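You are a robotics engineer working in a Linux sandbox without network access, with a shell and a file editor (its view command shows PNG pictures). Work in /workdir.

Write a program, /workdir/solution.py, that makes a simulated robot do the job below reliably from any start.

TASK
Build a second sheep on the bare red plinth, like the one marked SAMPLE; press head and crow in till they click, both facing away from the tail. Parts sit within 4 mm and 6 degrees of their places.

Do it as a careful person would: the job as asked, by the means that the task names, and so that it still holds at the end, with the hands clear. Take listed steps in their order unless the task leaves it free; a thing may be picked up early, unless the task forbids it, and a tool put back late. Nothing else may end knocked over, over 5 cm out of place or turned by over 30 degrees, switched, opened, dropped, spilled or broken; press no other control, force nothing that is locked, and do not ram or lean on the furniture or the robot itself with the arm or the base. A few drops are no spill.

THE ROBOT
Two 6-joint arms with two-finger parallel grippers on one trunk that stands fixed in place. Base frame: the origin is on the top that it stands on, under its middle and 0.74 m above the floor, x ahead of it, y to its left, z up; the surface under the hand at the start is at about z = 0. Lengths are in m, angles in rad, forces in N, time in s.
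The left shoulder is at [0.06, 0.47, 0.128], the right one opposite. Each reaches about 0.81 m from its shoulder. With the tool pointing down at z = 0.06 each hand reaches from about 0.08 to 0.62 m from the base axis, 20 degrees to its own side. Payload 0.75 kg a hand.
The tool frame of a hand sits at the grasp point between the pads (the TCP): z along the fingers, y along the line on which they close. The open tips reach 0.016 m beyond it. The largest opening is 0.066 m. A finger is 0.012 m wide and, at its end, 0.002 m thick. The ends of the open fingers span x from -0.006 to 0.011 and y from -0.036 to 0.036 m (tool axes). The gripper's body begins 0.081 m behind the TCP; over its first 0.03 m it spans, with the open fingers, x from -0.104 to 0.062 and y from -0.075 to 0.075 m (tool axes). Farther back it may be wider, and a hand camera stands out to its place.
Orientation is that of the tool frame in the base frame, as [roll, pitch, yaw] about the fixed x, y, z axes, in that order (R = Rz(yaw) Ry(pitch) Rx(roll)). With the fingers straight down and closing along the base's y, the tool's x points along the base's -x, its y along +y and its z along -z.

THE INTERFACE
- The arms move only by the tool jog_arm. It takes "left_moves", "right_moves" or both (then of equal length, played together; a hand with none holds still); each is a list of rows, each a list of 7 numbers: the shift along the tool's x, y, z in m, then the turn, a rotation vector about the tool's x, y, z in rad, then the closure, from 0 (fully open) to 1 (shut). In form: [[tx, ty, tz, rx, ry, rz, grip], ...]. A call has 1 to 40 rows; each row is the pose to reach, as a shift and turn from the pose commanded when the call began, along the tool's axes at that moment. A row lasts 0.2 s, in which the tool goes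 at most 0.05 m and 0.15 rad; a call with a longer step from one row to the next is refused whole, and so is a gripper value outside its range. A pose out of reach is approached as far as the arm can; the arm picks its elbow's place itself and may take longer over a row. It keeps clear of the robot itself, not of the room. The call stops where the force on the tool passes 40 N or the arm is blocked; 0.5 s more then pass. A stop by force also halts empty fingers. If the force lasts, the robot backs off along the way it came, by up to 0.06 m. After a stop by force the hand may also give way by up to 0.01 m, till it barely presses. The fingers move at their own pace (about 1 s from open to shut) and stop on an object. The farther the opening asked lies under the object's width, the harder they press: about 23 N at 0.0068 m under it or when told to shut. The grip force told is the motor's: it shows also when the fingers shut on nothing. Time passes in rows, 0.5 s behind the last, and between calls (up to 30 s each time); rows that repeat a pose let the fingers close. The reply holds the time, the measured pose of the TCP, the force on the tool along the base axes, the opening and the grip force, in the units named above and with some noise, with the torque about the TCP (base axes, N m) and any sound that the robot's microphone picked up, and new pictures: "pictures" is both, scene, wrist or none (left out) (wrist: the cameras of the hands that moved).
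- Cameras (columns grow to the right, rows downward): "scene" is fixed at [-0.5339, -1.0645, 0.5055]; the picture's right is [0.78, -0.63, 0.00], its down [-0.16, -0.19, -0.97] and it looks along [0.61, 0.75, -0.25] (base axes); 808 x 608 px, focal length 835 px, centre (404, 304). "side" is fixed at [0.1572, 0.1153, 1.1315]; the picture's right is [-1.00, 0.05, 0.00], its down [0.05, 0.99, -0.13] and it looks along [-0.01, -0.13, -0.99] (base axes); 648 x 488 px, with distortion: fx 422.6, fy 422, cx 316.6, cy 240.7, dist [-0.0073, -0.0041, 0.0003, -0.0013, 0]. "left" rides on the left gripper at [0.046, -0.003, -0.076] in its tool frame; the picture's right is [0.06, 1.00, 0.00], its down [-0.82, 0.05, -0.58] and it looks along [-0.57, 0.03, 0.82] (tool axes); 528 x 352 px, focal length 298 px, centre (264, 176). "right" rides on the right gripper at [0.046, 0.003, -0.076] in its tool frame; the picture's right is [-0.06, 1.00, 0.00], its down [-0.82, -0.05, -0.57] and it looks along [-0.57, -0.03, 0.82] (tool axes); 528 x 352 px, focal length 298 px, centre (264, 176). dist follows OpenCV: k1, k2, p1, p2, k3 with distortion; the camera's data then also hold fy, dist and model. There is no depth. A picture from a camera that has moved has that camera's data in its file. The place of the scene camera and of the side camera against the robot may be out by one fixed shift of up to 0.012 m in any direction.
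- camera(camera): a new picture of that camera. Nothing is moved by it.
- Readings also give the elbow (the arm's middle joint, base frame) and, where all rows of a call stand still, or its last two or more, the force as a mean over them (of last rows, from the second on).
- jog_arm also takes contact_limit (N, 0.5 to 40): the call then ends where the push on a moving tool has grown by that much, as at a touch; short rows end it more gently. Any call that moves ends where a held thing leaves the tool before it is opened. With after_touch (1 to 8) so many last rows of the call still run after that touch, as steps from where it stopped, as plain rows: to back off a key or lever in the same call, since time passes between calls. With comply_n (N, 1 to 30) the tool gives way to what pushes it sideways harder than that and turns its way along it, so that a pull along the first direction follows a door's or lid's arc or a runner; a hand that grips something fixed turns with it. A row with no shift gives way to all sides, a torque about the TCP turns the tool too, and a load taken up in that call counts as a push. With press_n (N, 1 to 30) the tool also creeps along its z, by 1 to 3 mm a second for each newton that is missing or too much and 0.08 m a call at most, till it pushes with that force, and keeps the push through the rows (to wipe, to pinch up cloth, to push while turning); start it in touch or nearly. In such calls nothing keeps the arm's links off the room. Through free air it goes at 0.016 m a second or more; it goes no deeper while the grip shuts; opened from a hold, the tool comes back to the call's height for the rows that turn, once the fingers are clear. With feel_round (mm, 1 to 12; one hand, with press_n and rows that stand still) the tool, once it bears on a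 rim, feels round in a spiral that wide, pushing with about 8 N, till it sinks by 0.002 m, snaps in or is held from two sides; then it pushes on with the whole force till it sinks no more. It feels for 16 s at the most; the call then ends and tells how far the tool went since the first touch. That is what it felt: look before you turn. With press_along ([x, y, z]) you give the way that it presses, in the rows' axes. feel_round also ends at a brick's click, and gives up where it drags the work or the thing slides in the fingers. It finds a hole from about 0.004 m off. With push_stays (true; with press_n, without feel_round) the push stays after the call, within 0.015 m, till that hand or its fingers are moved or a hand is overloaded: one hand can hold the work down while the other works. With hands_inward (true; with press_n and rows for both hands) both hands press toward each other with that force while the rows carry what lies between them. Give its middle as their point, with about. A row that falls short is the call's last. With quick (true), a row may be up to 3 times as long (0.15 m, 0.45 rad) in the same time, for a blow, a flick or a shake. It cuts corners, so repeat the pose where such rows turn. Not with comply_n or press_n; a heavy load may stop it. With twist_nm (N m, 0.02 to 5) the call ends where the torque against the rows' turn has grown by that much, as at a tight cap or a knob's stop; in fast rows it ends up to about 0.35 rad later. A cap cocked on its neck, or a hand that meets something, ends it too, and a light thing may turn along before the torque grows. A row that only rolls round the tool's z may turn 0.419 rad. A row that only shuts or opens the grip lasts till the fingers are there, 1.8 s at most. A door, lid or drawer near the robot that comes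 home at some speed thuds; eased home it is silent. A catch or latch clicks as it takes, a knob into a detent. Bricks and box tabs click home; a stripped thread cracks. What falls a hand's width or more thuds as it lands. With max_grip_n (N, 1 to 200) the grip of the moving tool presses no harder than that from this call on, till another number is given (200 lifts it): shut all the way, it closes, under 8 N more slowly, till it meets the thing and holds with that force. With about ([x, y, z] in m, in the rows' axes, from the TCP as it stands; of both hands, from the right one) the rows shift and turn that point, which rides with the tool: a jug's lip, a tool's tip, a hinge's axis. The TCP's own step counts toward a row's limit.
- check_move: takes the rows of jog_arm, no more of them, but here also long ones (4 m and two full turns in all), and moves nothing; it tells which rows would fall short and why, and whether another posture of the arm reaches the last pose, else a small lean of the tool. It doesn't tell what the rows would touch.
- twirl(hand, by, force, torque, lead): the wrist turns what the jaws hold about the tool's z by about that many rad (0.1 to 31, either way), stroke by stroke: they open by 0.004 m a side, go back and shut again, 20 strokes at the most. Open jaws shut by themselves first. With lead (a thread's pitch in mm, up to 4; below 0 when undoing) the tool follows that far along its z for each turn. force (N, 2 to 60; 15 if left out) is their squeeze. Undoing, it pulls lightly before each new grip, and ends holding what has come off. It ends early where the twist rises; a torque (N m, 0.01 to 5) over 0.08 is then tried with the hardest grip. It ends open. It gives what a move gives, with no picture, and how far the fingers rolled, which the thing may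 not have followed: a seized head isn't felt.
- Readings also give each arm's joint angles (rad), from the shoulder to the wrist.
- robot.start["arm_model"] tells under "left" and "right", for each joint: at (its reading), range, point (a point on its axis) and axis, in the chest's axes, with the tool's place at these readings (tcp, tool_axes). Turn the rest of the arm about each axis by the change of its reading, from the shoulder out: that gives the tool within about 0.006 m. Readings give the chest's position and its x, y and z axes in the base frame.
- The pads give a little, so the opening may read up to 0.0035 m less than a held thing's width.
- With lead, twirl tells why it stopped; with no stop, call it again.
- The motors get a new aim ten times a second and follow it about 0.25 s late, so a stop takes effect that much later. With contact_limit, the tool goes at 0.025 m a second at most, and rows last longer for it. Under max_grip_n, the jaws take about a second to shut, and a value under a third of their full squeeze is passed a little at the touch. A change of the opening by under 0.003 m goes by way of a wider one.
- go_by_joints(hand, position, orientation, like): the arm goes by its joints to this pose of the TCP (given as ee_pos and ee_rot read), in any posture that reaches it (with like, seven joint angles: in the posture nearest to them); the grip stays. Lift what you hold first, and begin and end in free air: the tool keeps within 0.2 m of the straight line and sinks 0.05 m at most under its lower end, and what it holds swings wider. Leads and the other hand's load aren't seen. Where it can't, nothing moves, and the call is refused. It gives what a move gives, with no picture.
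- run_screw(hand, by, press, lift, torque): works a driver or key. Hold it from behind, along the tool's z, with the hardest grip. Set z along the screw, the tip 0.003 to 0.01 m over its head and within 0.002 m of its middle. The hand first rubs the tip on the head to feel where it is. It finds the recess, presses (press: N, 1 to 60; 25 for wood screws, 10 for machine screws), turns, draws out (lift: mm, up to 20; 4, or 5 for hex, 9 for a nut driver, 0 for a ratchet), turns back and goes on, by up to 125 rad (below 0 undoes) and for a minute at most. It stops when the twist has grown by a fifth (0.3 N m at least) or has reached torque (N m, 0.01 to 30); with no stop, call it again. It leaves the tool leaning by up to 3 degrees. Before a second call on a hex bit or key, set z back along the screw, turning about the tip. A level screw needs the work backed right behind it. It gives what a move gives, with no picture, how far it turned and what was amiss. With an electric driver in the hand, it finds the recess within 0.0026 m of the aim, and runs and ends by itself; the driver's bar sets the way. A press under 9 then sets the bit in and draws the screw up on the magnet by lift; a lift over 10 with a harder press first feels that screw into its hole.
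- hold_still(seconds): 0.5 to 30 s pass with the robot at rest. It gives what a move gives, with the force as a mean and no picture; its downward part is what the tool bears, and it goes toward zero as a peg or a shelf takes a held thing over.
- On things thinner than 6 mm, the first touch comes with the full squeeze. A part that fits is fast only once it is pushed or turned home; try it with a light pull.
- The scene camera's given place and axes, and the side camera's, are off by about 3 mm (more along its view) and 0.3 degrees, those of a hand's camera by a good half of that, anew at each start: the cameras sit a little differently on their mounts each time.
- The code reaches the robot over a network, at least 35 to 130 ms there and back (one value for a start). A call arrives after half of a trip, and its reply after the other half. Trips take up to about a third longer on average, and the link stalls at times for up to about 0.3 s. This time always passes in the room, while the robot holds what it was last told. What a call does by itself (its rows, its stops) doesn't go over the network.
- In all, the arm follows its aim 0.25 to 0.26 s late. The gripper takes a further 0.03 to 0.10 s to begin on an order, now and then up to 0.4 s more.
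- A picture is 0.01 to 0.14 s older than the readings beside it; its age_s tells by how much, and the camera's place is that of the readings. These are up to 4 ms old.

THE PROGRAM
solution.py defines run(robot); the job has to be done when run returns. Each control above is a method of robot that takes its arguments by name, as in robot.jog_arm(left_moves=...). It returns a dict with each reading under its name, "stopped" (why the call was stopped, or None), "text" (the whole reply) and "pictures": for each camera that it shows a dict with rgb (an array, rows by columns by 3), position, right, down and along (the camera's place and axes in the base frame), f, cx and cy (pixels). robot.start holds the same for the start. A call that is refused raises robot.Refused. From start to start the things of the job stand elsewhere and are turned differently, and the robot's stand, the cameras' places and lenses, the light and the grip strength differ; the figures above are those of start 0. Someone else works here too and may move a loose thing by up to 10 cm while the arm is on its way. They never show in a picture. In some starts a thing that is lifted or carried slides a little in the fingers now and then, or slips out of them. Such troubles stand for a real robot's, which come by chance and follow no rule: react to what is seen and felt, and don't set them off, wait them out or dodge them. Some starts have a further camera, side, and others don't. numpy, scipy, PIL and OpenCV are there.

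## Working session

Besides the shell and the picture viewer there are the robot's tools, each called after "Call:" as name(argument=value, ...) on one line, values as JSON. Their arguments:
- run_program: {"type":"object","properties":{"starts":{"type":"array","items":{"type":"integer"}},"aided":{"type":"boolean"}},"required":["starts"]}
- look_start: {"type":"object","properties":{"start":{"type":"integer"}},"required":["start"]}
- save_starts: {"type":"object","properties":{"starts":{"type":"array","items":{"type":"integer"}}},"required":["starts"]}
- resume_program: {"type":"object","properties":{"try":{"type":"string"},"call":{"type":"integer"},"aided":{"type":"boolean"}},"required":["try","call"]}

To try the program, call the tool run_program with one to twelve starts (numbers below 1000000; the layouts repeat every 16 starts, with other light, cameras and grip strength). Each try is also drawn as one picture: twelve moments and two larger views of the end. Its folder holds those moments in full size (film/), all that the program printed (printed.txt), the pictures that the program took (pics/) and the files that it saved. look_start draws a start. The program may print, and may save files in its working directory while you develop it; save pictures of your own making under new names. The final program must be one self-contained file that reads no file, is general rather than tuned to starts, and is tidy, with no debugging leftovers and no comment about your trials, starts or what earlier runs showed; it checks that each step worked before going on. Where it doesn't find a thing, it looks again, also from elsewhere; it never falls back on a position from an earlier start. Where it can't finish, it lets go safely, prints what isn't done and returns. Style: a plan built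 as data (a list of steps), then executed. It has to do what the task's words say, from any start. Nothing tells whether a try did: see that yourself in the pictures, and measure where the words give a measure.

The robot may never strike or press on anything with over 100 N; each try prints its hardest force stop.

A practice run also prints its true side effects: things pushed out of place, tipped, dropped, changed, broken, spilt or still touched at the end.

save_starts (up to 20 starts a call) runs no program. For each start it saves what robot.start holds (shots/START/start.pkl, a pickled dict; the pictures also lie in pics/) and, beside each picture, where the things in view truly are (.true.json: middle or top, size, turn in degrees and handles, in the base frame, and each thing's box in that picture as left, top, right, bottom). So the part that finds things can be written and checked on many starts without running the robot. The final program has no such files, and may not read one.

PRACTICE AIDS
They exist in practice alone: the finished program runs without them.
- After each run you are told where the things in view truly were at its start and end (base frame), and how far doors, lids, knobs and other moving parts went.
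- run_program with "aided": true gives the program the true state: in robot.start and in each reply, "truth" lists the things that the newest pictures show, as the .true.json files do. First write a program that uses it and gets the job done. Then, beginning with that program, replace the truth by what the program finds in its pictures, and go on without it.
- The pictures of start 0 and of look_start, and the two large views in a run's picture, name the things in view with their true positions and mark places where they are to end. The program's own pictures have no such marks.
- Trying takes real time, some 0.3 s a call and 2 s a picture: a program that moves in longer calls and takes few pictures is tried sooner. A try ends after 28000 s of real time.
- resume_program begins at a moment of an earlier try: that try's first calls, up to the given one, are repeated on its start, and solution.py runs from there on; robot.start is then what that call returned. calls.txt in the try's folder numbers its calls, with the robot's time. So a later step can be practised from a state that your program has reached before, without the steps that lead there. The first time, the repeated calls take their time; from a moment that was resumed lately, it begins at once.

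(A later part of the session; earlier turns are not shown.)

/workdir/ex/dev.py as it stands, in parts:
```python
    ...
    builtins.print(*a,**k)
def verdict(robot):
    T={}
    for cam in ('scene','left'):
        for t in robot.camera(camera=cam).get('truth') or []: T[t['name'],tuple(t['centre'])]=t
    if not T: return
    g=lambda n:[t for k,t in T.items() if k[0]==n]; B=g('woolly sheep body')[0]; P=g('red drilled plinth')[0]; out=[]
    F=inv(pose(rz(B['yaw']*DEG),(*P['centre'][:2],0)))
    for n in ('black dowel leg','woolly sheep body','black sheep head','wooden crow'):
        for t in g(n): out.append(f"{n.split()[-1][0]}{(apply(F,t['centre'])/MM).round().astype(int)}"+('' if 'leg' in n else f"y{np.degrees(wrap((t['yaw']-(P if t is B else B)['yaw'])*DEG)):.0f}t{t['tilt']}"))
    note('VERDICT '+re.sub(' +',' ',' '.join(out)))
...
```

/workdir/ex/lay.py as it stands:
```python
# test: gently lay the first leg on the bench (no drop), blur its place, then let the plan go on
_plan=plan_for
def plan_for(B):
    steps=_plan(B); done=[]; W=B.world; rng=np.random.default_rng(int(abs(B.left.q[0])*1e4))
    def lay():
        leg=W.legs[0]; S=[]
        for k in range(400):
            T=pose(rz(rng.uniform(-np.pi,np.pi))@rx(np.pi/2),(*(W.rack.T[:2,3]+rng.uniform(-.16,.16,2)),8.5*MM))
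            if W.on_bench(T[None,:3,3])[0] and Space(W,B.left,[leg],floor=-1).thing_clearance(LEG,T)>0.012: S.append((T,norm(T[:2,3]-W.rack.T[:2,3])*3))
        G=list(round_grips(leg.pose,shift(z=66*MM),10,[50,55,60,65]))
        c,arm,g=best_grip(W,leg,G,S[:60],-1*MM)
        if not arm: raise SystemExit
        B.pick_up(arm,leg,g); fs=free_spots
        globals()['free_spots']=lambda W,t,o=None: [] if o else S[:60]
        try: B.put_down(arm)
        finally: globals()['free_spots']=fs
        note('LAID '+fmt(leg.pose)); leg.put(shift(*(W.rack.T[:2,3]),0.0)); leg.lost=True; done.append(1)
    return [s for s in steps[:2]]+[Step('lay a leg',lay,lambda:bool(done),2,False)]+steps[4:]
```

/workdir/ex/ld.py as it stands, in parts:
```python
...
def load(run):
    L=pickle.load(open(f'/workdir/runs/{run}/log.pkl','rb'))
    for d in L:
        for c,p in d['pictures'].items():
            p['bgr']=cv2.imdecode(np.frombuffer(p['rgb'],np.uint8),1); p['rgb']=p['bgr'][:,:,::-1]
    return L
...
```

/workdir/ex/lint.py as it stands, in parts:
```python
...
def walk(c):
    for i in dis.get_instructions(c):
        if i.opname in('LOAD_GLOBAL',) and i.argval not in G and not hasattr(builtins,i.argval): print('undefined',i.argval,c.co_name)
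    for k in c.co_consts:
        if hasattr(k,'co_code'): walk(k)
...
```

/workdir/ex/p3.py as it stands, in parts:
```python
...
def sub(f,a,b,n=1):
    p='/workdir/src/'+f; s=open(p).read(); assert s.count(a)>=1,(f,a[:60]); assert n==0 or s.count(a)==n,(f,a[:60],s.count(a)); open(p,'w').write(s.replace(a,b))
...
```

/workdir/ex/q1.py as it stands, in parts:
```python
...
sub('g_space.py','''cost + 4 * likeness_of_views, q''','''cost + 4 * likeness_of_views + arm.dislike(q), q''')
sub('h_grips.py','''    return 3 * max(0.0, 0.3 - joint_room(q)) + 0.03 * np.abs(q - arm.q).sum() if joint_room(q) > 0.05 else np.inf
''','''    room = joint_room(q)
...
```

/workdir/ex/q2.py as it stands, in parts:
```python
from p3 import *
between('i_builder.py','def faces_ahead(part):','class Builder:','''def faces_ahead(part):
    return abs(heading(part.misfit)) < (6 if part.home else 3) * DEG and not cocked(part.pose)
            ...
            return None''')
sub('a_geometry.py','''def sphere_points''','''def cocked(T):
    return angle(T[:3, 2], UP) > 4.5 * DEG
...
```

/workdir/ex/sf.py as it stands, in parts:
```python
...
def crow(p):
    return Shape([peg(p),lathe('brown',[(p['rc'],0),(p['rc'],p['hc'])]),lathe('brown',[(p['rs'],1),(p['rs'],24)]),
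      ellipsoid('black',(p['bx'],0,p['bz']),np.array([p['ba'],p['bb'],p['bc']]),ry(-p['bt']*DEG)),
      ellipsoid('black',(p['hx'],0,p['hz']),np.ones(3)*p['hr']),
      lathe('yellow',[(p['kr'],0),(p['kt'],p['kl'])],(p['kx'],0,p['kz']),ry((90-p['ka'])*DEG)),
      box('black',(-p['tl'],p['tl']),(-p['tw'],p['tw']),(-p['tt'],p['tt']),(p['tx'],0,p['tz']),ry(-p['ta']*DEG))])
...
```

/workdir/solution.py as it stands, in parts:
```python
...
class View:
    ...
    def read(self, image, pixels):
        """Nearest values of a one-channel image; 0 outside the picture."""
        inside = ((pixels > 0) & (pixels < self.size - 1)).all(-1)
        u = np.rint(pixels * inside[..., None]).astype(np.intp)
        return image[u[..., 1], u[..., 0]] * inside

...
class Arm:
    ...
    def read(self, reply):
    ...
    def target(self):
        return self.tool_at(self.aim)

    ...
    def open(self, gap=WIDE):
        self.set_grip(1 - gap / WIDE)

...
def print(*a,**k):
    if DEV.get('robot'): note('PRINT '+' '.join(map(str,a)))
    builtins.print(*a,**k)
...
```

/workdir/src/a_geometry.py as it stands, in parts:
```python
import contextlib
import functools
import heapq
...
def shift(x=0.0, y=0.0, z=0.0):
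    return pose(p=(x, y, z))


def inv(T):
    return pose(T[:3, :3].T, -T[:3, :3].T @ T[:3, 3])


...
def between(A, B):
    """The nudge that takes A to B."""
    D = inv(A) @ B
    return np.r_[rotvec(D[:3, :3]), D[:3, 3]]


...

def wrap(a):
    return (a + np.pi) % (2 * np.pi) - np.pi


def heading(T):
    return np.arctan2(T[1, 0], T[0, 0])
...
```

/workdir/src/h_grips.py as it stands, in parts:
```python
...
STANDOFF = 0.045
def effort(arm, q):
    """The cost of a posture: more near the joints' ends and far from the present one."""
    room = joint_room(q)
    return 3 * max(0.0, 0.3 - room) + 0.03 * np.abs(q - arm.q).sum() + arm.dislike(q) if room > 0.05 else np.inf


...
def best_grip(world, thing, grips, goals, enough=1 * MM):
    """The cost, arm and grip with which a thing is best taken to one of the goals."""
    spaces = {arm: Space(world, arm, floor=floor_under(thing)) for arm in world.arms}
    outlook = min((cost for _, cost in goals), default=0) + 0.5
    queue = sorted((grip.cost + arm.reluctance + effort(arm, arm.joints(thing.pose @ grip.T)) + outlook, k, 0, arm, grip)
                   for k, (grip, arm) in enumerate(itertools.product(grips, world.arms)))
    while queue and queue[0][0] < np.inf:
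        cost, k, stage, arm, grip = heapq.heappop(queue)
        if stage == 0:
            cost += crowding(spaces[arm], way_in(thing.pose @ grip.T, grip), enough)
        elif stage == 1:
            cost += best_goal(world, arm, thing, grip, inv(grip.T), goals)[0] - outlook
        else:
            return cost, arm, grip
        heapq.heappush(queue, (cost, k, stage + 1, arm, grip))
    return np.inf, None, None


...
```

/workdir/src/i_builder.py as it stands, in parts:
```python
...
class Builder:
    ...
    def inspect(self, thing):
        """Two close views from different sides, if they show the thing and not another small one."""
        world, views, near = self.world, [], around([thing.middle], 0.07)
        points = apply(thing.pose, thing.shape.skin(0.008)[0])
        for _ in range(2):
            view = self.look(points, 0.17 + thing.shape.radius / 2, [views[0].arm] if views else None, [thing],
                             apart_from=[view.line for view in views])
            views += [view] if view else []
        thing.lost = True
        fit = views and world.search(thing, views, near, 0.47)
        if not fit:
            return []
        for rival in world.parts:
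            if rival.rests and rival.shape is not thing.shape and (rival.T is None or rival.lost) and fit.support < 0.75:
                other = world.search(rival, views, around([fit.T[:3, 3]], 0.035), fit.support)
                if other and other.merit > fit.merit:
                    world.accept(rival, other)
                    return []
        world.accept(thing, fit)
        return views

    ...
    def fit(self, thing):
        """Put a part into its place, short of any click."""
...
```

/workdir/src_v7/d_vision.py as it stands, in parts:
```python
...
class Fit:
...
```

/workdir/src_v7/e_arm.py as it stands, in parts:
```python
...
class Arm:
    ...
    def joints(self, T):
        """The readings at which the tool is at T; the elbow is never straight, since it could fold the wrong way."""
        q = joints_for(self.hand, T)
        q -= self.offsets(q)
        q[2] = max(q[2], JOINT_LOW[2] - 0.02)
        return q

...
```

```bash
cd /workdir; for s in 3 7 9 12; do echo == $s; sed -n '/lay a leg/,$p' runs/023_start$s/trace.txt | cut -c1-120 | grep -v "plinth\|VERDICT"; done
```

```text
== 3
c22 --- 2 lay a leg (call 22)
c22 grip leg 4.6s left cost 2.24 w10/19 at [ 1.  3. 68.] slope 60 tilt 60
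c26 rack s=0.87/269 m=0.95 [-0.  -0.  -0.3] [ 0.7 -0.   1.2]
c30 leg s=0.83/45 m=0.83 [ 0.1 -0.   0. ] [0.  0.3 0.3]
c32 grasped leg gap 8.7
c34 leg* s=0.84/31 m=0.84 [ 0.2  1.  -0.1] [-1.3  0.2 -0.2]
c36 leg* s=0.88/43 m=0.88 [-1.3 -0.5  0.2] [ 0.9 -0.9 -0.1]
c43 lower goal -6 got -2.9 F[-2. -3. 14.]
c47 LAID [199.8 290.4   5.3][ 85.3 -32.8 -32.4]
c47 --- 3 put leg 1 in place (call 47)
c51 search leg -
c53 search leg s=0.67/24 m=0.67 at [229. 132.  40.] tilt 22
c57 search leg -
c59 search leg s=0.91/60 m=0.91 at [171. 258.  19.] tilt 83
c63 search leg s=0.96/137 m=0.96 at [170. 264.   5.] tilt 90
c63 grip leg 0.1s left cost 3.64 w10/19 at [-3.  0. 67.] slope 68 tilt 22
c66 leg s=0.97/214 m=0.97 [-0. -0.  0.] [ 0.4 -0.2 -0. ]
c71 leg s=0.94/88 m=0.94 [ 0.  0. -0.] [-0.3  0.  -0.2]
c73 grasped leg gap 8.7
c75 leg* s=0.90/52 m=0.90 [-0.  -0.3 -0. ] [-0.1 -0.  -0. ]
c77 leg* s=0.90/53 m=0.90 [-0.1  0.  -0.1] [-0.  -0.1  0.1]
c79 leg* s=0.90/53 m=0.90 [0. 0. 0.] [-0.  0.  0.]
c91 lower goal 14 got 10.0 F[-0.  1.  2.]
c98 lower goal -1 got 1.3 F[4. 0. 8.]
c103 leg s=0.89/55 m=0.89 [0.1 0.2 0. ] [ 0.  -0.   0.3]
c103 sits leg [0. 0. 0.][0. 0. 0.] home=True
c103 --- 4 put leg 2 in place (call 103)
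== 7
c24 --- 2 lay a leg (call 24)
c24 grip leg 3.5s left cost 3.16 w10/19 at [-1.  3. 67.] slope 65 tilt 65
c28 rack s=0.94/261 m=0.95 [-0.1 -0.1  0.5] [ 0.9 -1.  -0.5]
c33 leg s=0.84/47 m=0.84 [ 0.1  0.  -0.1] [-0.3 -0.2  0.2]
c35 grasped leg gap 8.5
c37 leg* s=0.81/26 m=0.81 [-0.9 -0.7  0.1] [ 0.8 -1.1 -0. ]
c39 leg* s=0.64/27 m=0.64 [-0.1 -0.   0.1] [-0.  -0.2 -0.1]
c39 leg* s=0.63/27 m=0.63 [ 0.1  0.  -0.7] [ 0.  -0.4 -0.6]
c39 leg* s=0.57/25 m=0.57 [-2.4  0.5 46.1] [-0.4  1.7  5. ]
c39 leg* s=0.50/27 m=0.50 [20.2 -8.5 36.6] [-0.6 36.5 14.4]
c39 leg* s=0.27/18 m=0.27 [68.4  8.6 30. ] [-27.3  55.5  38.8]
c39 leg* s=0.12/7 m=0.12 [40.7 28.1  1.5] [-29.1  52.   29.4]
c39 leg* s=0.47/22 m=0.47 [-2.   0.6 57.1] [ 0.9 -4.7 -2.4]
c39 leg* s=0.38/19 m=0.38 [ 27.4  26.3 -79.3] [-0.2 33.7  4.3]
c45 lower goal -6 got -1.2 F[-0.  2.  9.]
c49 LAID [348.2 311.3   7.2][51.8 91.3 91.4]
c49 --- 3 put leg 1 in place (call 49)
c53 search leg s=0.64/45 m=0.64 at [368. 327.   7.] tilt 84
c53 search head -
c53 search crow -
c53 grip leg 0.1s left cost 2.07 w10/24 at [ 0.  1. 67.] slope 50 tilt 34
c56 leg s=0.72/94 m=0.72 [0.9 0.4 0. ] [-1.2 -1.8  3.8]
c60 leg s=0.71/51 m=0.71 [ 1.6 -0.1  0. ] [ 0.  -0.2  0. ]
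c66 grasped leg gap 8.5
c68 leg* s=0.40/13 m=0.40 [ 0.2  0.5 -0.1] [-0.8  0.6  0. ]
c68 leg* s=0.39/12 m=0.39 [ 0.2  0.7 -0.7] [-1.   0.8  0.9]
c68 leg* s=0.42/20 m=0.42 [ 0.8 -9.6 66.3] [ 8.3 -0.2  1.3]
c68 leg* s=0.43/19 m=0.43 [-1.1 -6.6 33.1] [ 7.3 -7.4 -0.4]
c68 leg* s=0.57/27 m=0.57 [12.4 -6.1 34.4] [ 2.5 15.8 11.2]
c68 leg* s=0.46/21 m=0.46 [-41.3  25.7  35.2] [ -8.5 -35.6  34.3]
c68 leg* s=0.57/27 m=0.57 [-3.1 -4.  -6.6] [ 4.8 -7.4  7.4]
c68 leg* s=0.37/17 m=0.37 [27.  -9.  -3.3] [11.4 21.5  3. ]
c70 leg* s=0.54/26 m=0.54 [-2.2  0.8  0.2] [-0.8 -2.4  0.8]
c70 leg* s=0.57/25 m=0.57 [-3.7  2.5  0.8] [-3.  -4.5  1. ]
c70 leg* s=0.54/21 m=0.54 [-6.6 14.4 45.4] [-8.4 -8.9  9.9]
c70 leg* s=0.85/34 m=0.85 [-9.5  8.8 -0.9] [-10.8 -11.2   3.4]
c70 leg* s=0.56/22 m=0.56 [-4.6  9.1 38.9] [-14.  -14.7  -5.1]
c70 leg* s=0.19/12 m=0.19 [  6.4 -29.8  55.7] [20.8 16.8  0.7]
c70 leg* s=0.33/20 m=0.33 [ 11.3 -22.2  25.6] [20.3 16.3  2.3]
c70 leg* s=0.54/21 m=0.54 [ -6.7   5.6 -13.9] [-15.1 -15.7  -8.1]
c70 PRINT put leg 1 in place: the leg swung in the fingers
c70 --- 4 recover (call 70)
c70 --- 5 put leg 1 in place (call 70)
c72 leg* s=0.78/35 m=0.78 [-0.1  0.   0.2] [-0.  -0.1 -0.2]
c74 leg* s=0.87/39 m=0.87 [ 0.1 -0.1 -0. ] [0.  0.  0.1]
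c84 lower goal 14 got 12.3 F[ 3. -0.  5.]
c93 lower goal -1 got 0.6 F[1. 3. 9.]
c98 leg s=0.85/46 m=0.85 [ 0.1 -0.2  0.1] [-0.2  0.1  0. ]
c98 sits leg [0. 0. 0.][0. 0. 0.] home=True
c98 --- 6 put leg 2 in place (call 98)
== 9
c24 --- 2 lay a leg (call 24)
c24 grip leg 6.1s left cost 2.30 w10/19 at [-0.  3. 68.] slope 55 tilt 55
c28 rack s=0.81/233 m=0.86 [-0.   0.1  0.2] [ 1.1 -2.4  1. ]
c33 leg s=0.81/43 m=0.81 [ 0. -0.  0.] [-0.1  0.1  0.5]
c35 grasped leg gap 8.5
c37 leg* s=0.81/26 m=0.81 [-0.7  0.5  0. ] [-0.7 -0.8  0.3]
c39 leg* s=0.87/42 m=0.87 [-0.4 -0.2 -0.2] [ 0.2 -0.3 -0. ]
c46 lower goal -6 got -2.9 F[ 4.  2. 16.]
c50 LAID [184.9 331.8   5.7][44.4 98.3 97.9]
c50 --- 3 put leg 1 in place (call 50)
c54 search leg -
c56 search leg s=0.90/57 m=0.90 at [215. 361.   6.] tilt 106
c60 search leg s=0.95/147 m=0.95 at [214. 360.   6.] tilt 90
c60 grip leg 0.1s left cost 3.68 w10/19 at [-3. -1. 68.] slope 60 tilt 30
c63 leg s=0.96/214 m=0.96 [-0.1 -0.1 -0. ] [ 0.3  0.  -0.2]
c67 leg s=0.88/76 m=0.88 [-0.   0.2 -0. ] [-0.   0.   0.2]
c69 grasped leg gap 8.9
c71 leg* s=0.88/46 m=0.88 [0.4 0.1 0. ] [-0.4  0.4 -0. ]
c73 leg* s=0.88/45 m=0.88 [ 0. -0. -0.] [-0.   0.   0.1]
c75 leg* s=0.87/39 m=0.87 [-0.   0.  -0.1] [-0. -0.  0.]
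c84 lower goal 14 got 12.9 F[-1.  0.  3.]
c92 lower goal -1 got 1.3 F[-1.  2.  9.]
c97 leg s=0.86/49 m=0.86 [-0.   0.2 -0.2] [0.  0.1 0.4]
c97 sits leg [0. 0. 0.][0. 0. 0.] home=True
c97 --- 4 put leg 2 in place (call 97)
== 12
c24 --- 2 lay a leg (call 24)
c24 grip leg 2.2s left cost 1.77 w10/24 at [-0.  1. 67.] slope 60 tilt 60
c28 rack s=0.83/244 m=0.96 [-0.3 -0.2  0.1] [ 1.3 -2.5  2.6]
c34 leg s=0.80/43 m=0.80 [0.1 0.1 0.1] [-0.   0.9  0.5]
c36 grasped leg gap 8.8
c38 leg* s=0.81/30 m=0.81 [-0.4  0.1 -0. ] [-0.2 -0.3 -1. ]
c40 leg* s=0.87/41 m=0.87 [-0.7 -0.   0.1] [ 0.1 -0.7  0. ]
c46 lower goal -6 got -1.7 F[-3.  4. 10.]
c50 LAID [262.5 159.5   6.6][ 89.1 -13.4 -13.4]
c50 --- 3 put leg 1 in place (call 50)
c54 search leg -
c56 search leg s=0.47/42 m=0.47 at [361. 339.  89.] tilt 129
c60 search body -
c60 search leg -
c62 search leg s=0.33/16 m=0.33 at [358.  81.  25.] tilt 119
c66 search leg -
c68 search leg s=0.47/26 m=0.47 at [183. 154.  23.] tilt 75
c72 search leg -
c74 search leg s=0.63/23 m=0.63 at [187. 136.  22.] tilt 107
c78 search leg -
c80 search block s=0.57/65 m=0.67 at [ 309. -120.   12.] tilt 0
c80 search leg s=0.89/48 m=0.89 at [252. 116.   5.] tilt 101
c84 search leg s=0.87/132 m=0.87 at [252. 117.   4.] tilt 89
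c84 grip leg 0.1s NONE
c84 grip leg 11.0s NONE
c84 grip leg 34.3s left cost 5.43 w10/19 at [ 1.  3. 66.] slope 90 tilt 24
c87 leg s=0.77/187 m=0.77 [ 0.2 -0.2  0. ] [ 0.7 -0.3 -0.3]
c93 leg s=0.68/79 m=0.68 [ 0.7 -0.2 -0. ] [0.1 0.4 0.2]
c98 grasped leg gap 8.8
c100 leg* s=0.91/71 m=0.91 [-2.3  0.8 -0.1] [-1.  -2.5 -0.2]
c102 leg* s=0.92/73 m=0.92 [ 0.   0.  -0.2] [-0.1  0.  -0. ]
c105 lower goal -6 got -3.6 F[0. 0. 8.]
c109 --- 4 put leg 1 in place (call 109)
c113 search leg s=0.96/158 m=0.96 at [188.  21.   3.] tilt 90
c113 grip leg 0.2s left cost 3.56 w10/19 at [ 0.  3. 67.] slope 68 tilt 22
c116 leg s=0.97/229 m=0.97 [-0.2  0.  -0. ] [ 0.6  0.6 -0.9]
c121 leg s=0.92/82 m=0.92 [ 0.4 -0.1  0. ] [ 0.3  0.1 -0.2]
c123 grasped leg gap 8.8
c125 leg* s=0.64/36 m=0.64 [ 0.3 -0.1 -0. ] [ 0.1  1.4 -0.1]
c125 leg* s=0.64/37 m=0.64 [ 0.8 -0.1 -0. ] [ 0.1  1.6 -0.4]
c125 leg* s=0.28/15 m=0.28 [ 87.8 -33.4  32.7] [-1.4 73.8 69.2]
c125 leg* s=0.35/23 m=0.35 [92.1  0.3  0.4] [-1.3 70.7 73.1]
c125 leg* s=0.20/20 m=0.20 [ 49.5 -36.1  62.5] [ 0.5 67.6 32.2]
c125 leg* s=0.22/23 m=0.22 [ 72.8 -12.9  19.8] [-2.  62.2 44. ]
c125 leg* s=0.14/13 m=0.14 [88.7 14.  -7.3] [-3.  87.1 63.9]
c125 leg* s=0.25/22 m=0.25 [ 33.9 -11.8  28. ] [ 2.6 28.3 23.1]
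c127 leg* s=0.89/47 m=0.89 [-3.2  0.2 -0. ] [-0.2 -3.7  0.5]
c129 leg* s=0.87/40 m=0.87 [-0.  -0.  -0.1] [0. 0. 0.]
c144 lower goal 14 got 12.4 F[4. 0. 5.]
c150 lower goal -1 got 0.5 F[-0.  0. 10.]
c155 leg s=0.86/50 m=0.86 [ 0.1 -0.1  0.2] [ 0.2 -0.   0.1]
c155 sits leg [0. 0. 0.][0. 0. 0.] home=True
c155 --- 5 put leg 2 in place (call 155)
```

```bash
cd /workdir; cat src/b_shapes.py src/d_vision.py; python build.py; python ex/lint.py
```

```text
# ------------------------------------------------------------------ shapes
# Every thing is a list of convex solids of one colour each; sizes are in mm.

class Solid:
    def __init__(self, colour, corners, axes=np.eye(3), centre=(0, 0, 0)):
        self.colour = colour
        self.points = (np.asarray(corners, float) @ axes.T + centre) * MM
        hull = ConvexHull(self.points)
        self.triangles = self.points[hull.simplices]
        self.normals = hull.equations[:, :3]
        self.planes = np.unique(hull.equations.round(7), axis=0)
        self.low, self.high = self.points.min(0), self.points.max(0)
        self.middle = (self.low + self.high) / 2
        self.radius = norm(self.points - self.middle).max()

    def distance(self, points):
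        """Signed distance, a little short beyond edges and corners."""
        return (points @ self.planes[:, :3].T + self.planes[:, 3]).max(-1)

    def clearance(self, points, radii, horizon):
        near = np.abs(points - self.middle) - (self.high - self.middle) < (radii + horizon)[:, None]
        near = near.all(1)
        return (self.distance(points[near]) - radii[near]).min(initial=horizon)

    def hides(self, eye, points):
        """Which of the points lie in or behind this solid, seen from eye."""
        rays = points - eye
        hidden = norm(np.cross(rays, self.middle - eye)) < self.radius * norm(rays)
        if hidden.any():
            a = self.planes[:, :3] @ eye + self.planes[:, 3] + 0.1 * MM
            b = rays[hidden] @ self.planes[:, :3].T
            with np.errstate(divide="ignore", invalid="ignore"):
                t = -a / b
            hidden[hidden] = np.where(b < 0, t, 0).max(1) < np.where(b > 0, t, 1).min(1).clip(max=1)
        return hidden

    def moved(self, T):
        return Solid(self.colour, apply(T, self.points) / MM)


def ellipsoid(colour, centre, radii, axes=np.eye(3)):
    return Solid(colour, sphere_points(260 if max(radii) > 3 else 40) * radii, axes, centre)


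def lathe(colour, profile, centre=(0, 0, 0), axes=np.eye(3)):
    a = np.arange(28) * np.pi / 14
    rings = [np.c_[r * np.cos(a), r * np.sin(a), np.full(28, z)] for r, z in profile]
    return Solid(colour, np.vstack(rings), axes, centre)


def box(colour, xs, ys, zs, centre=(0, 0, 0), axes=np.eye(3)):
    return Solid(colour, list(itertools.product(xs, ys, zs)), axes, centre)


def hole(x, y, z, radius):
    return lathe("hole", [(radius, z - 0.05), (radius, z + 0.05)], (x, y, 0))


def pillow(colour, levels, squareness):
    """A stack of rounded rectangles, each given as half length, half width and height."""
    a = np.arange(40) * np.pi / 20
    ring = np.c_[np.cos(a), np.sin(a)]
    ring /= np.linalg.norm(ring, squareness, axis=1)[:, None]
    return Solid(colour, np.vstack([np.c_[ring * (x, y), np.full(40, z)] for x, y, z in levels]))


class Shape:
    def __init__(self, solids):
        self.solids = solids
        self.points = np.vstack([s.points for s in solids])
        self.low, self.high = self.points.min(0), self.points.max(0)
        self.middle = (self.low + self.high) / 2
        self.radius = norm(self.points - self.middle).max()

    def distance(self, points):
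        return np.min([s.distance(points) for s in self.solids], axis=0)

    def clearance(self, points, radii, horizon):
        """The least distance to some balls, or the horizon if that is less."""
        near = np.abs(points - self.middle) - (self.high - self.middle) < (radii + horizon)[:, None]
        near = near.all(1)
        return min(s.clearance(points[near], radii[near], horizon) for s in self.solids) if near.any() else horizon

    @functools.cache
    def skin(self, spacing):
        """Even samples of the outer surface: points, normals and colours."""
        rng = np.random.default_rng(0)
        found = []
        for solid in self.solids:
            corners = solid.triangles
            area = norm(np.cross(corners[:, 1] - corners[:, 0], corners[:, 2] - corners[:, 0])) / 2
            face = rng.choice(len(area), int(12 * area.sum() / spacing ** 2) + 8, p=area / area.sum())
            points = np.einsum("nk,nkj->nj", rng.dirichlet([1, 1, 1], len(face)), corners[face])
            tree, keep = cKDTree(points), np.ones(len(face), bool)
            for k, point in enumerate(points):
                if keep[k]:
                    keep[tree.query_ball_point(point, 0.75 * spacing)] = False
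                    keep[k] = True
            points, normals = points[keep], solid.normals[face[keep]]
            outside = self.distance(points + 0.3 * MM * normals) > 0
            found.append((points[outside], normals[outside], np.full(outside.sum(), solid.colour, "U8")))
        return [np.concatenate(column) for column in zip(*found)]


# ------------------------------------------------------------------ vision
# Colours are measured against the grey of the table: lightness, log(R/G), log(G/B).

COLOURS = {
    "black": ((-1, 0.55), (-0.25, 0.22), (-0.3, 0.24)),
    "hole": ((-1, 0.55), (-9, 9), (-9, 9)),
    "red": ((0.1, 9), (0.52, 9), (-0.3, 0.4)),
    "wood": ((0.25, 9), (0.08, 0.42), (0.15, 0.6)),
    "brown": ((0.08, 0.7), (0.16, 0.55), (0.07, 0.55)),
    "yellow": ((0.3, 9), (0.04, 0.45), (0.22, 9)),
    "wool": ((0.68, 9), (0.015, 0.14), (0.02, 0.2)),
    "pale": ((0.45, 9), (-0.2, 0.3), (-0.2, 0.27)),
    "dull": ((-1, 0.85), (-0.25, 0.22), (-0.3, 0.24)),
}
DARK = ("black", "hole")
SOFTNESS = {"wool": (0.1, 0.014, 0.016)}
GAZE = unit(np.array([0, -0.12, 1]))


def likeness(colour, rgb):
    logs = np.log(np.maximum(rgb, 0) + 0.03)
    features = rgb.mean(-1), logs[..., 0] - logs[..., 1], logs[..., 1] - logs[..., 2]
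    like = 1
    for value, (low, high), soft in zip(features, COLOURS[colour], SOFTNESS.get(colour, (0.06, 0.04, 0.04))):
        like = like * np.clip(0.5 + np.minimum(value - low, high - value) / (4 * soft), 0, 1)
    return like


class View:
    """A picture, balanced on the table's grey, with the camera's pose T."""

    def __init__(self, picture, T, grey=None):
        self.T, self.f = T, picture["f"]
        self.centre = np.array([picture["cx"], picture["cy"]]) - 0.5
        raw = np.asarray(picture["rgb"], np.float32)[..., :3]
        self.size = np.array(raw.shape[1::-1])
        self.grey = self.table_grey(raw, grey)
        self.rgb = raw / self.grey
        self.smooth = cv2.GaussianBlur(self.rgb, (0, 0), 0.7)
        self.free = np.ones(raw.shape[:2], np.uint8)
        self.maps, self.doubt = {}, None

    @staticmethod
    def table_grey(raw, known):
        pixels = cv2.blur(raw, (3, 3))[::4, ::4].reshape(-1, 3) + 1
        light, tint = pixels.mean(1), np.diff(np.log(pixels))
        typical = np.zeros(2) if known is None else np.diff(np.log(known))
        bright = light > 0.45 * np.percentile(light, 90)
        for width in (0.25, 0.12, 0.06) if known is None else (0.06,):
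            plain = bright & (np.abs(tint - typical).max(1) < width)
            if plain.sum() < 300:
                return np.full(3, 130, np.float32) if known is None else known
            typical = np.median(tint[plain], axis=0)
        return np.median(pixels[plain], axis=0).astype(np.float32)

    def project(self, points):
        """Pixels of points given in the camera's frame."""
        return points[..., :2] / np.maximum(points[..., 2:], 0.002) * self.f + self.centre

    @property
    def line(self):
        return self.T[:3, :3] @ GAZE

    def read(self, image, pixels):
        """Nearest values of a one-channel image; 0 outside the picture."""
        inside = ((pixels > 0) & (pixels < self.size - 1)).all(-1)
        u = np.rint(pixels * inside[..., None]).astype(np.intp)
        return image[u[..., 1], u[..., 0]] * inside

    def paint(self, image, solid, T, value):
        """Fill in the outline of a solid whose pose in the camera's frame is T."""
        points = apply(T, solid.points)
        if points[:, 2].min() > 0.002:
            outline = cv2.convexHull(self.project(points).clip(-4000, 4000).astype(np.float32))
            cv2.fillConvexPoly(image, np.rint(outline * 8).astype(np.int32), value, shift=3)

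    def like(self, colour):
        if colour not in self.maps:
            self.maps[colour] = likeness(colour, self.smooth).astype(np.float32)
        return self.maps[colour]


@dataclass
class Edges:
    """Contour samples: model points, outward normals and places in the picture, colours."""
    points: np.ndarray
    normals: np.ndarray
    pixels: np.ndarray
    colours: np.ndarray


def contour(shape, T, view, others=()):
    """The visible colour borders of a shape whose pose in the camera's frame is T."""
    found = []
    for solid in shape.solids:
        seen = apply(T, solid.points)
        if solid.colour == "other" or seen[:, 2].min() < 0.01:
            continue
        uv = view.project(seen)
        ring = cv2.convexHull(uv.astype(np.float32), returnPoints=False)[:, 0]
        sides = uv[np.roll(ring, -1)] - uv[ring]
        ends = np.r_[0, norm(sides).cumsum()]
        n = int(np.clip(ends[-1] / 3.5, 6, 220))
        along = (np.arange(n) + 0.5) / n * ends[-1]
        k = np.searchsorted(ends, along) - 1
        t = ((along - ends[k]) / (ends[k + 1] - ends[k]))[:, None]
        points = solid.points[ring[k]] * (1 - t) + solid.points[np.roll(ring, -1)[k]] * t
        found.append((points, unit(sides[k, ::-1] * [1, -1]), np.full(n, solid.colour, "U8")))
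    if not found:
        return Edges(np.zeros((0, 3)), np.zeros((0, 2)), np.zeros((0, 2)), np.zeros(0, "U8"))
    points, normals, colours = (np.concatenate(c) for c in zip(*found))
    seen = apply(T, points)
    pixels = view.project(seen)
    keep = np.ones(len(points), bool)
    for step in (-2, 3):
        keep &= view.read(view.free, pixels + step * normals) > 0
    beyond = np.c_[(pixels + 2 * normals - view.centre) / view.f, np.ones(len(points))] * 3
    for owner, place in [(shape, T), *others]:
        back = inv(place)
        for solid in owner.solids:
            if solid.colour != "hole":
                keep[keep] = ~solid.hides(back[:3, 3], apply(back, seen[keep]))
            same = keep & ((colours == solid.colour) | np.isin(colours, DARK) & (solid.colour in DARK))
            keep[same] = ~solid.hides(back[:3, 3], apply(back, beyond[same]))
    return Edges(points[keep], normals[keep], pixels[keep], colours[keep])


def find_edges(view, edges, reach):
    """For each sample the offset of the matching edge along its normal, and its strength."""
    steps = np.arange(-reach - 4, reach + 2.6, 0.5)
    grid = (edges.pixels[:, None] + steps[:, None] * edges.normals[:, None]).astype(np.float32)
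    line = cv2.remap(view.smooth, grid, None, cv2.INTER_LINEAR, borderMode=cv2.BORDER_REPLICATE)
    deeper, inside, outside = line[:, :-11], line[:, 3:-8], line[:, 11:]
    after, before = line[:, 8:-3], line[:, 6:-5]
    sharp, fits = norm(after - before) / 3 ** 0.5, np.zeros(inside.shape[:2])
    for colour in set(edges.colours):
        k = edges.colours == colour
        fits[k] = likeness(colour, inside[k])
        if colour in DARK:
            sharp[k] = (after[k].max(-1) - before[k].max(-1)).clip(0)
            fits[k] = np.maximum.reduce([fits[k], likeness(colour, deeper[k]), 0.6 * likeness("dull", inside[k])])
        elif colour == "wool":
            fits[k] = np.maximum(fits[k], 0.5 * likeness("pale", deeper[k]))
        else:
            fits[k] *= 1 - 0.8 * likeness(colour, outside[k])
    steps = steps[7:-4]
    strength = (fits * sharp / (0.3 + np.minimum(inside.mean(-1), outside.mean(-1))))[:, 1:-1]
    strength *= (sharp[:, 1:-1] >= sharp[:, :-2]) & (sharp[:, 1:-1] > sharp[:, 2:])
    strength *= view.read(view.free, grid[:, 8:-5])
    best = (np.sqrt(strength) * np.exp(-0.5 * (steps[1:-1] / reach) ** 2)).argmax(1)
    rows = np.arange(len(best))
    a, b, c = (sharp[rows, best + i] for i in range(3))
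    offset = steps[best + 1] + 0.25 * ((c - a) / np.maximum(2 * b - a - c, 1e-6)).clip(-1, 1)
    return offset, np.clip(strength[rows, best] / 0.06 - 0.3, 0, 1)


def edge_equations(shape, T, view, reach, others=()):
    """Normal equations for a nudge of T; also the samples' colours and how well each fits."""
    edges = contour(shape, T, view, others)
    if len(edges.points) < 4:
        return np.zeros((6, 6)), np.zeros(6), edges.colours, np.zeros(len(edges.colours))
    offset, weight = find_edges(view, edges, reach)
    seen = apply(T, edges.points)
    push = np.c_[edges.normals, -(edges.normals * seen[:, :2]).sum(1) / seen[:, 2]] * view.f / seen[:, 2:]
    push = push @ T[:3, :3]
    J = np.c_[np.cross(edges.points, push), push]
    matches = weight * (np.abs(offset) < 1.3)
    weight = weight / (1 + (offset / (0.25 * reach)) ** 2) / (0.6 + 0.25 * reach) ** 2
    # The whole outline may look a little fat or thin, which says nothing of its distance.
    swelling = 0.2 + 0.25 * MM * view.f / seen[:, 2].mean()
    common = J.T @ weight / (weight.sum() + swelling ** -2)
    H = J.T @ (J * weight[:, None]) - np.outer(common, J.T @ weight)
    return H, J.T @ (weight * offset) - common * (weight @ offset), edges.colours, matches


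def spread(degrees, millimetres):
    """A 6 x 6 covariance of a nudge."""
    return np.diag(np.r_[np.ones(3) * degrees * DEG, np.ones(3) * millimetres * MM] ** 2)


def carry(T):
    """Takes a nudge of A to the equal nudge of A @ T."""
    R, p = T[:3, :3].T, T[:3, 3]
    return np.block([[R, np.zeros((3, 3))], [-R @ np.cross(np.eye(3), p), R]])


def level_spread(T, degrees, millimetres):
    """The covariance of a nudge of T, given along the base's axes."""
    A = carry(pose(T[:3, :3]))
    return A @ spread(np.array(degrees), np.array(millimetres)) @ A.T


@dataclass
class Sighting:
    """A thing's pose in the frame of one view's camera, and what the edges there say of it."""
    view: View
    T: np.ndarray
    H: np.ndarray
    g: np.ndarray
    colours: np.ndarray
    matches: np.ndarray


@dataclass
class Fit:
    T: np.ndarray
    covariance: np.ndarray
    sightings: list

    def matched(self, colour=None):
        return sum(s.matches[(s.colours == colour) | (colour is None)].sum() for s in self.sightings)

    def share(self, colour=None):
        samples = sum(((s.colours == colour) | (colour is None)).sum() for s in self.sightings)
        return self.matched(colour) / (samples + 6)

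    @property
    def support(self):
        return self.share()

    @property
    def merit(self):
        return self.support * self.matched() ** 0.5


def fit_pose(shape, T, views, doubt, reaches=(10, 6, 4, 3, 2, 2), others=(), first=None):
    """Refine the pose T of a shape on its edges in some views; doubt is T's covariance."""
    start, T = T, T if first is None else first
    own, prior = [np.zeros(6) for _ in views], np.linalg.inv(doubt)
    for reach in reaches:
        H, g = prior.copy(), prior @ between(T, start)
        sightings, gains = [], []
        for view, extra in zip(views, own):
            back = inv(view.T)
            seen = nudge(back @ T, extra)
            s = Sighting(view, seen, *edge_equations(shape, seen, view, reach, [(o, back @ P) for o, P in others]))
            A = carry(back @ T)
            K = np.linalg.inv(s.H + np.linalg.inv(A @ view.doubt @ A.T))
            pull = s.g + s.H @ extra
            H, g = H + s.H - s.H @ K @ s.H, g + pull - s.H @ K @ pull
            sightings.append(s)
            gains.append((K, pull))
        step = np.linalg.solve(H, g)
        own = [K @ (pull - s.H @ step) for s, (K, pull) in zip(sightings, gains)]
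        T = nudge(T, step)
    for s, extra in zip(sightings, own):
        seen = nudge(inv(s.view.T) @ T, extra)
        s.T, s.g = seen, s.g - s.H @ between(s.T, seen)
    return Fit(T, np.linalg.inv(H), sightings)


def colour_scores(skin, Rs, ps, views, maps):
    """For many poses: the picture area whose colour they explain, less the area they get wrong."""
    points, normals, kinds = skin
    total = np.zeros(len(Rs))
    for view, layers in zip(views, maps):
        R = (view.T[:3, :3].T @ Rs).transpose(0, 2, 1).astype(np.float32)
        seen = points @ R + ((ps - view.T[:3, 3]) @ view.T[:3, :3]).astype(np.float32)[:, None]
        depth = seen[..., 2].clip(0.03)
        area = (-np.einsum("nmk,nmk->nm", normals @ R, seen)).clip(0) / depth ** 3
        u, v = ((seen[..., k] / depth * view.f + view.centre[k] + 0.5).clip(0, view.size[k] - 1).astype(np.intp)
                for k in (0, 1))
        total += (area * layers[kinds, v, u]).sum(1)
    return total


def propose(shape, colour, view, mask, orientations, floor_at, rng):
    """For each orientation a place at which some spot of the shape lies on a spot of its colour in the view.

    With floor_at the shape may lie in any way and on other things; without, it stands on the bench.
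    """
    rows, columns = np.nonzero((view.like(colour) > 0.6) * mask)
    if len(rows) < 60:
        return np.zeros((0, 3))
    picks = rng.integers(len(rows), size=len(orientations))
    rays = np.c_[(np.c_[columns, rows][picks] - view.centre) / view.f, np.ones(len(picks))] @ view.T[:3, :3].T
    points, _, colours = shape.skin(shape.radius / 8)
    anchors = np.einsum("nij,nj->ni", orientations, rng.choice(points[colours == colour], len(picks)))

    def places(heights):
        reach = (heights + anchors[:, 2] - view.T[2, 3]) / rays[:, 2].clip(max=-0.05)
        return view.T[:3, 3] + reach[:, None] * rays - anchors

    lifts = np.zeros(len(picks))
    if floor_at:
        lifts = -(orientations[:, 2] @ shape.points[::3].T).min(1)
        lifts[::2] += floor_at(places(lifts + 0.03))[::2]
    return places(lifts)


def sift(shape, Rs, ps, views, masks, freedom, count, rng):
    """From many poses, a few distinct ones at which the shape's colours lie best on those in the views."""
    points, normals, colours = shape.skin(shape.radius / 8)
    keep = np.isin(colours, list(COLOURS))
    names, kinds = np.unique(colours[keep], return_inverse=True)
    skin = points[keep].astype(np.float32), normals[keep].astype(np.float32), kinds
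    maps = [np.array([(2 * view.like(name) - 1) * mask for name in names]) for view, mask in zip(views, masks)]
    for kept, size in ((4 * count, 1), (3 * count, 0.7), (2 * count, 0.45), (2 * count, 0.3), (count, 0)):
        if not len(Rs):
            return []
        scores = np.concatenate([colour_scores(skin, Rs[k:k + 1000], ps[k:k + 1000], views, maps)
                                 for k in range(0, len(Rs), 1000)])
        middles, best = ps + Rs @ shape.middle, []
        while len(best) < kept and scores.max() > 0:
            k = scores.argmax()
            best.append(k)
            alike = (norm(middles - middles[k]) < 0.4 * shape.radius) & ((Rs * Rs[k]).sum((1, 2)) > 2.7)
            scores[alike] = 0
        if size == 0 or not best:
            return [pose(Rs[k], ps[k]) for k in best]
        jitter = rng.normal(size=(len(best) * 50, 6)) * size * freedom
        jitter[::50] = 0
        Rs = turn(jitter[:, :3] * 0.2) @ Rs[best].repeat(50, 0)
        ps = middles[best].repeat(50, 0) + jitter[:, 3:] * 0.1 * shape.radius - Rs @ shape.middle
2064 lines
unused wrap
long lines [1447, 1458, 1692, 2029]
```

```bash
cd /workdir; cat ex/lint.py; for n in 1447 1458 1692 2029; do sed -n ${n}p solution.py; done; python - <<'E'
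import ast,re,collections
s=open('/workdir/solution.py').read(); t=ast.parse(s)
store=collections.Counter(); load=collections.Counter()
for n in ast.walk(t):
    if isinstance(n,ast.Attribute): (store if isinstance(n.ctx,ast.Store) else load)[n.attr]+=1
    if isinstance(n,ast.ClassDef):
        for b in n.body:
            if isinstance(b,ast.AnnAssign): store[b.target.id]+=1
            if isinstance(b,ast.FunctionDef): store[b.name]+=1
print([k for k in store if not load[k] and not k.startswith('__')])
for f in ast.walk(t):
    if isinstance(f,ast.FunctionDef):
        names=collections.Counter(n.id for n in ast.walk(f) if isinstance(n,ast.Name) and isinstance(n.ctx,ast.Load))
        st={n.id for n in ast.walk(f) if isinstance(n,ast.Name) and isinstance(n.ctx,ast.Store)}|{a.arg for a in f.args.args}
        u=[k for k in st if not names[k] and k not in('_','self')]
        if u: print(f.name,u)
E
```

```text
import ast,sys,dis,builtins,re
src=open('/workdir/solution.py').read(); G={}; exec(src,G)
def walk(c):
    for i in dis.get_instructions(c):
        if i.opname in('LOAD_GLOBAL',) and i.argval not in G and not hasattr(builtins,i.argval): print('undefined',i.argval,c.co_name)
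    for k in c.co_consts:
        if hasattr(k,'co_code'): walk(k)
walk(compile(src,'s','exec')); t=ast.parse(src)
defs={n.name for n in ast.walk(t) if isinstance(n,(ast.FunctionDef,ast.ClassDef))}|{x.id for n in t.body if isinstance(n,ast.Assign) for g in n.targets for x in ast.walk(g) if isinstance(x,ast.Name)}
for d in defs:
    if len(re.findall(r'\b'+d+r'\b',src))<2 and d not in('run','__init__'): print('unused',d)
stored={n.attr for n in ast.walk(t) if isinstance(n,ast.Attribute) and isinstance(n.ctx,ast.Store)}|defs|{n.target.id for n in ast.walk(t) if isinstance(n,ast.AnnAssign)}
for n in ast.walk(t):
    if isinstance(n,ast.Attribute) and isinstance(n.value,ast.Name) and n.value.id in('self','world','arm','thing','builder','joint','view','grip','fit','space','part') and n.attr not in stored: print('attr?',n.value.id,n.attr,n.lineno)
print('long lines',[i+1 for i,l in enumerate(src.split('\n')) if len(l)>120])
        poses = [T, shift(z=0.02) @ T, shift(z=0.045) @ T, shift(z=0.09) @ T, T @ shift(z=-0.02), T @ shift(z=-STANDOFF)]
    queue = sorted((grip.cost + arm.reluctance + effort(arm, arm.joints(thing.pose @ grip.T)) + outlook, k, 0, arm, grip)
            if rival.rests and rival.shape is not thing.shape and (rival.T is None or rival.lost) and fit.support < 0.75:
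        return Step(f"lay the {part.name} ready", lambda: builder.lay_ready(part), lambda: part in builder.ready, 4, False)
['covariance']
```

```bash
cd /workdir/ex; cat > q3.py <<'E'
from p3 import *
sub('a_geometry.py','''def wrap(a):
    return (a + np.pi) % (2 * np.pi) - np.pi


''','')
sub('a_geometry.py','import contextlib\n','''"""Builds a second sheep on the bare plinth: four legs, the body, the head and the crow.

Things are found by fitting their shapes to the pictures of the hand cameras, which also calibrates the arms.
The plan (plan_for) is a list of steps, each with a test for being done; execute works through it.
"""
import contextlib
''')
sub('h_grips.py','''        poses = [T, shift(z=0.02) @ T, shift(z=0.045) @ T, shift(z=0.09) @ T, T @ shift(z=-0.02), T @ shift(z=-STANDOFF)]
''','''        poses = [shift(z=z) @ T for z in (0, 0.02, 0.045, 0.09)] + [T @ shift(z=-back) for back in (0.02, STANDOFF)]
''')
between('h_grips.py','    queue = sorted((grip.cost','    while queue','''    queue = []
    for k, (grip, arm) in enumerate(itertools.product(grips, world.arms)):
        cost = grip.cost + arm.reluctance + effort(arm, arm.joints(thing.pose @ grip.T)) + outlook
        heapq.heappush(queue, (cost, k, 0, arm, grip))
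''')
sub('i_builder.py','''        for rival in world.parts:
            if rival.rests and rival.shape is not thing.shape and (rival.T is None or rival.lost) and fit.support < 0.75:
''','''        for rival in world.parts if fit.support < 0.75 else ():
            if rival.rests and rival.shape is not thing.shape and (rival.T is None or rival.lost):
''')
sub('j_plan.py','''lambda: part in builder.ready, 4, False)''','''lambda: part in builder.ready,
                    attempts=4, needed=False)''')
sub('d_vision.py','    covariance: np.ndarray\n','')
sub('d_vision.py','Fit(T, np.linalg.inv(H), sightings)','Fit(T, sightings)')
s=open('dev.py').read()
open('dev.py','w').write(s.replace("def verdict(robot):","def wrap(a): return (a+np.pi)%(2*np.pi)-np.pi\ndef verdict(robot):"))
E
python q3.py; cd ..; python build.py; python ex/lint.py; ./mk.sh; cd ex; OMP_NUM_THREADS=1 timeout 500 python rp.py 021_start73 60 130 2>&1 | tail -12
```

```text
2067 lines
long lines []
2165 lines
c107 lower goal -1 got 0.2 F[ 2. -5. 14.]
c112 plinth s=0.84/101 m=0.00 [-0. -0. -0.] [ 0.2  0.1 -0.1]
c112 leg s=0.76/27 m=0.76 [-0.1 -0.3 -0.5] [ 0.2  0.  -0.3]
c112 sits leg [0. 0. 0.][0. 0. 0.] home=True
c115 rack s=0.87/187 m=0.89 [-0.   0.1 -0.1] [-0.4 -0.3  0.4]
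c120 leg s=0.81/43 m=0.81 [ 0.  -0.1  0. ] [ 0.5  0.4 -0. ]
c122 grasped leg gap 8.6
c124 leg* s=0.83/29 m=0.83 [-0.4 -0.  -0.1] [ 0.  -0.6 -0. ]
c126 plinth s=0.90/142 m=0.74 [ 0.  -0.   0.1] [-0.4  0.7 -0. ]
c126 leg* s=0.87/41 m=0.87 [ 0.2 -0.2 -0. ] [ 0.3  0.1 -0.2]
c128 plinth s=0.93/136 m=0.78 [-0.  0. -0.] [ 0.2 -0.5  0. ]
c128 leg* s=0.88/42 m=0.88 [ 0.1 -0.  -0. ] [ 0.   0.  -0.1]
```

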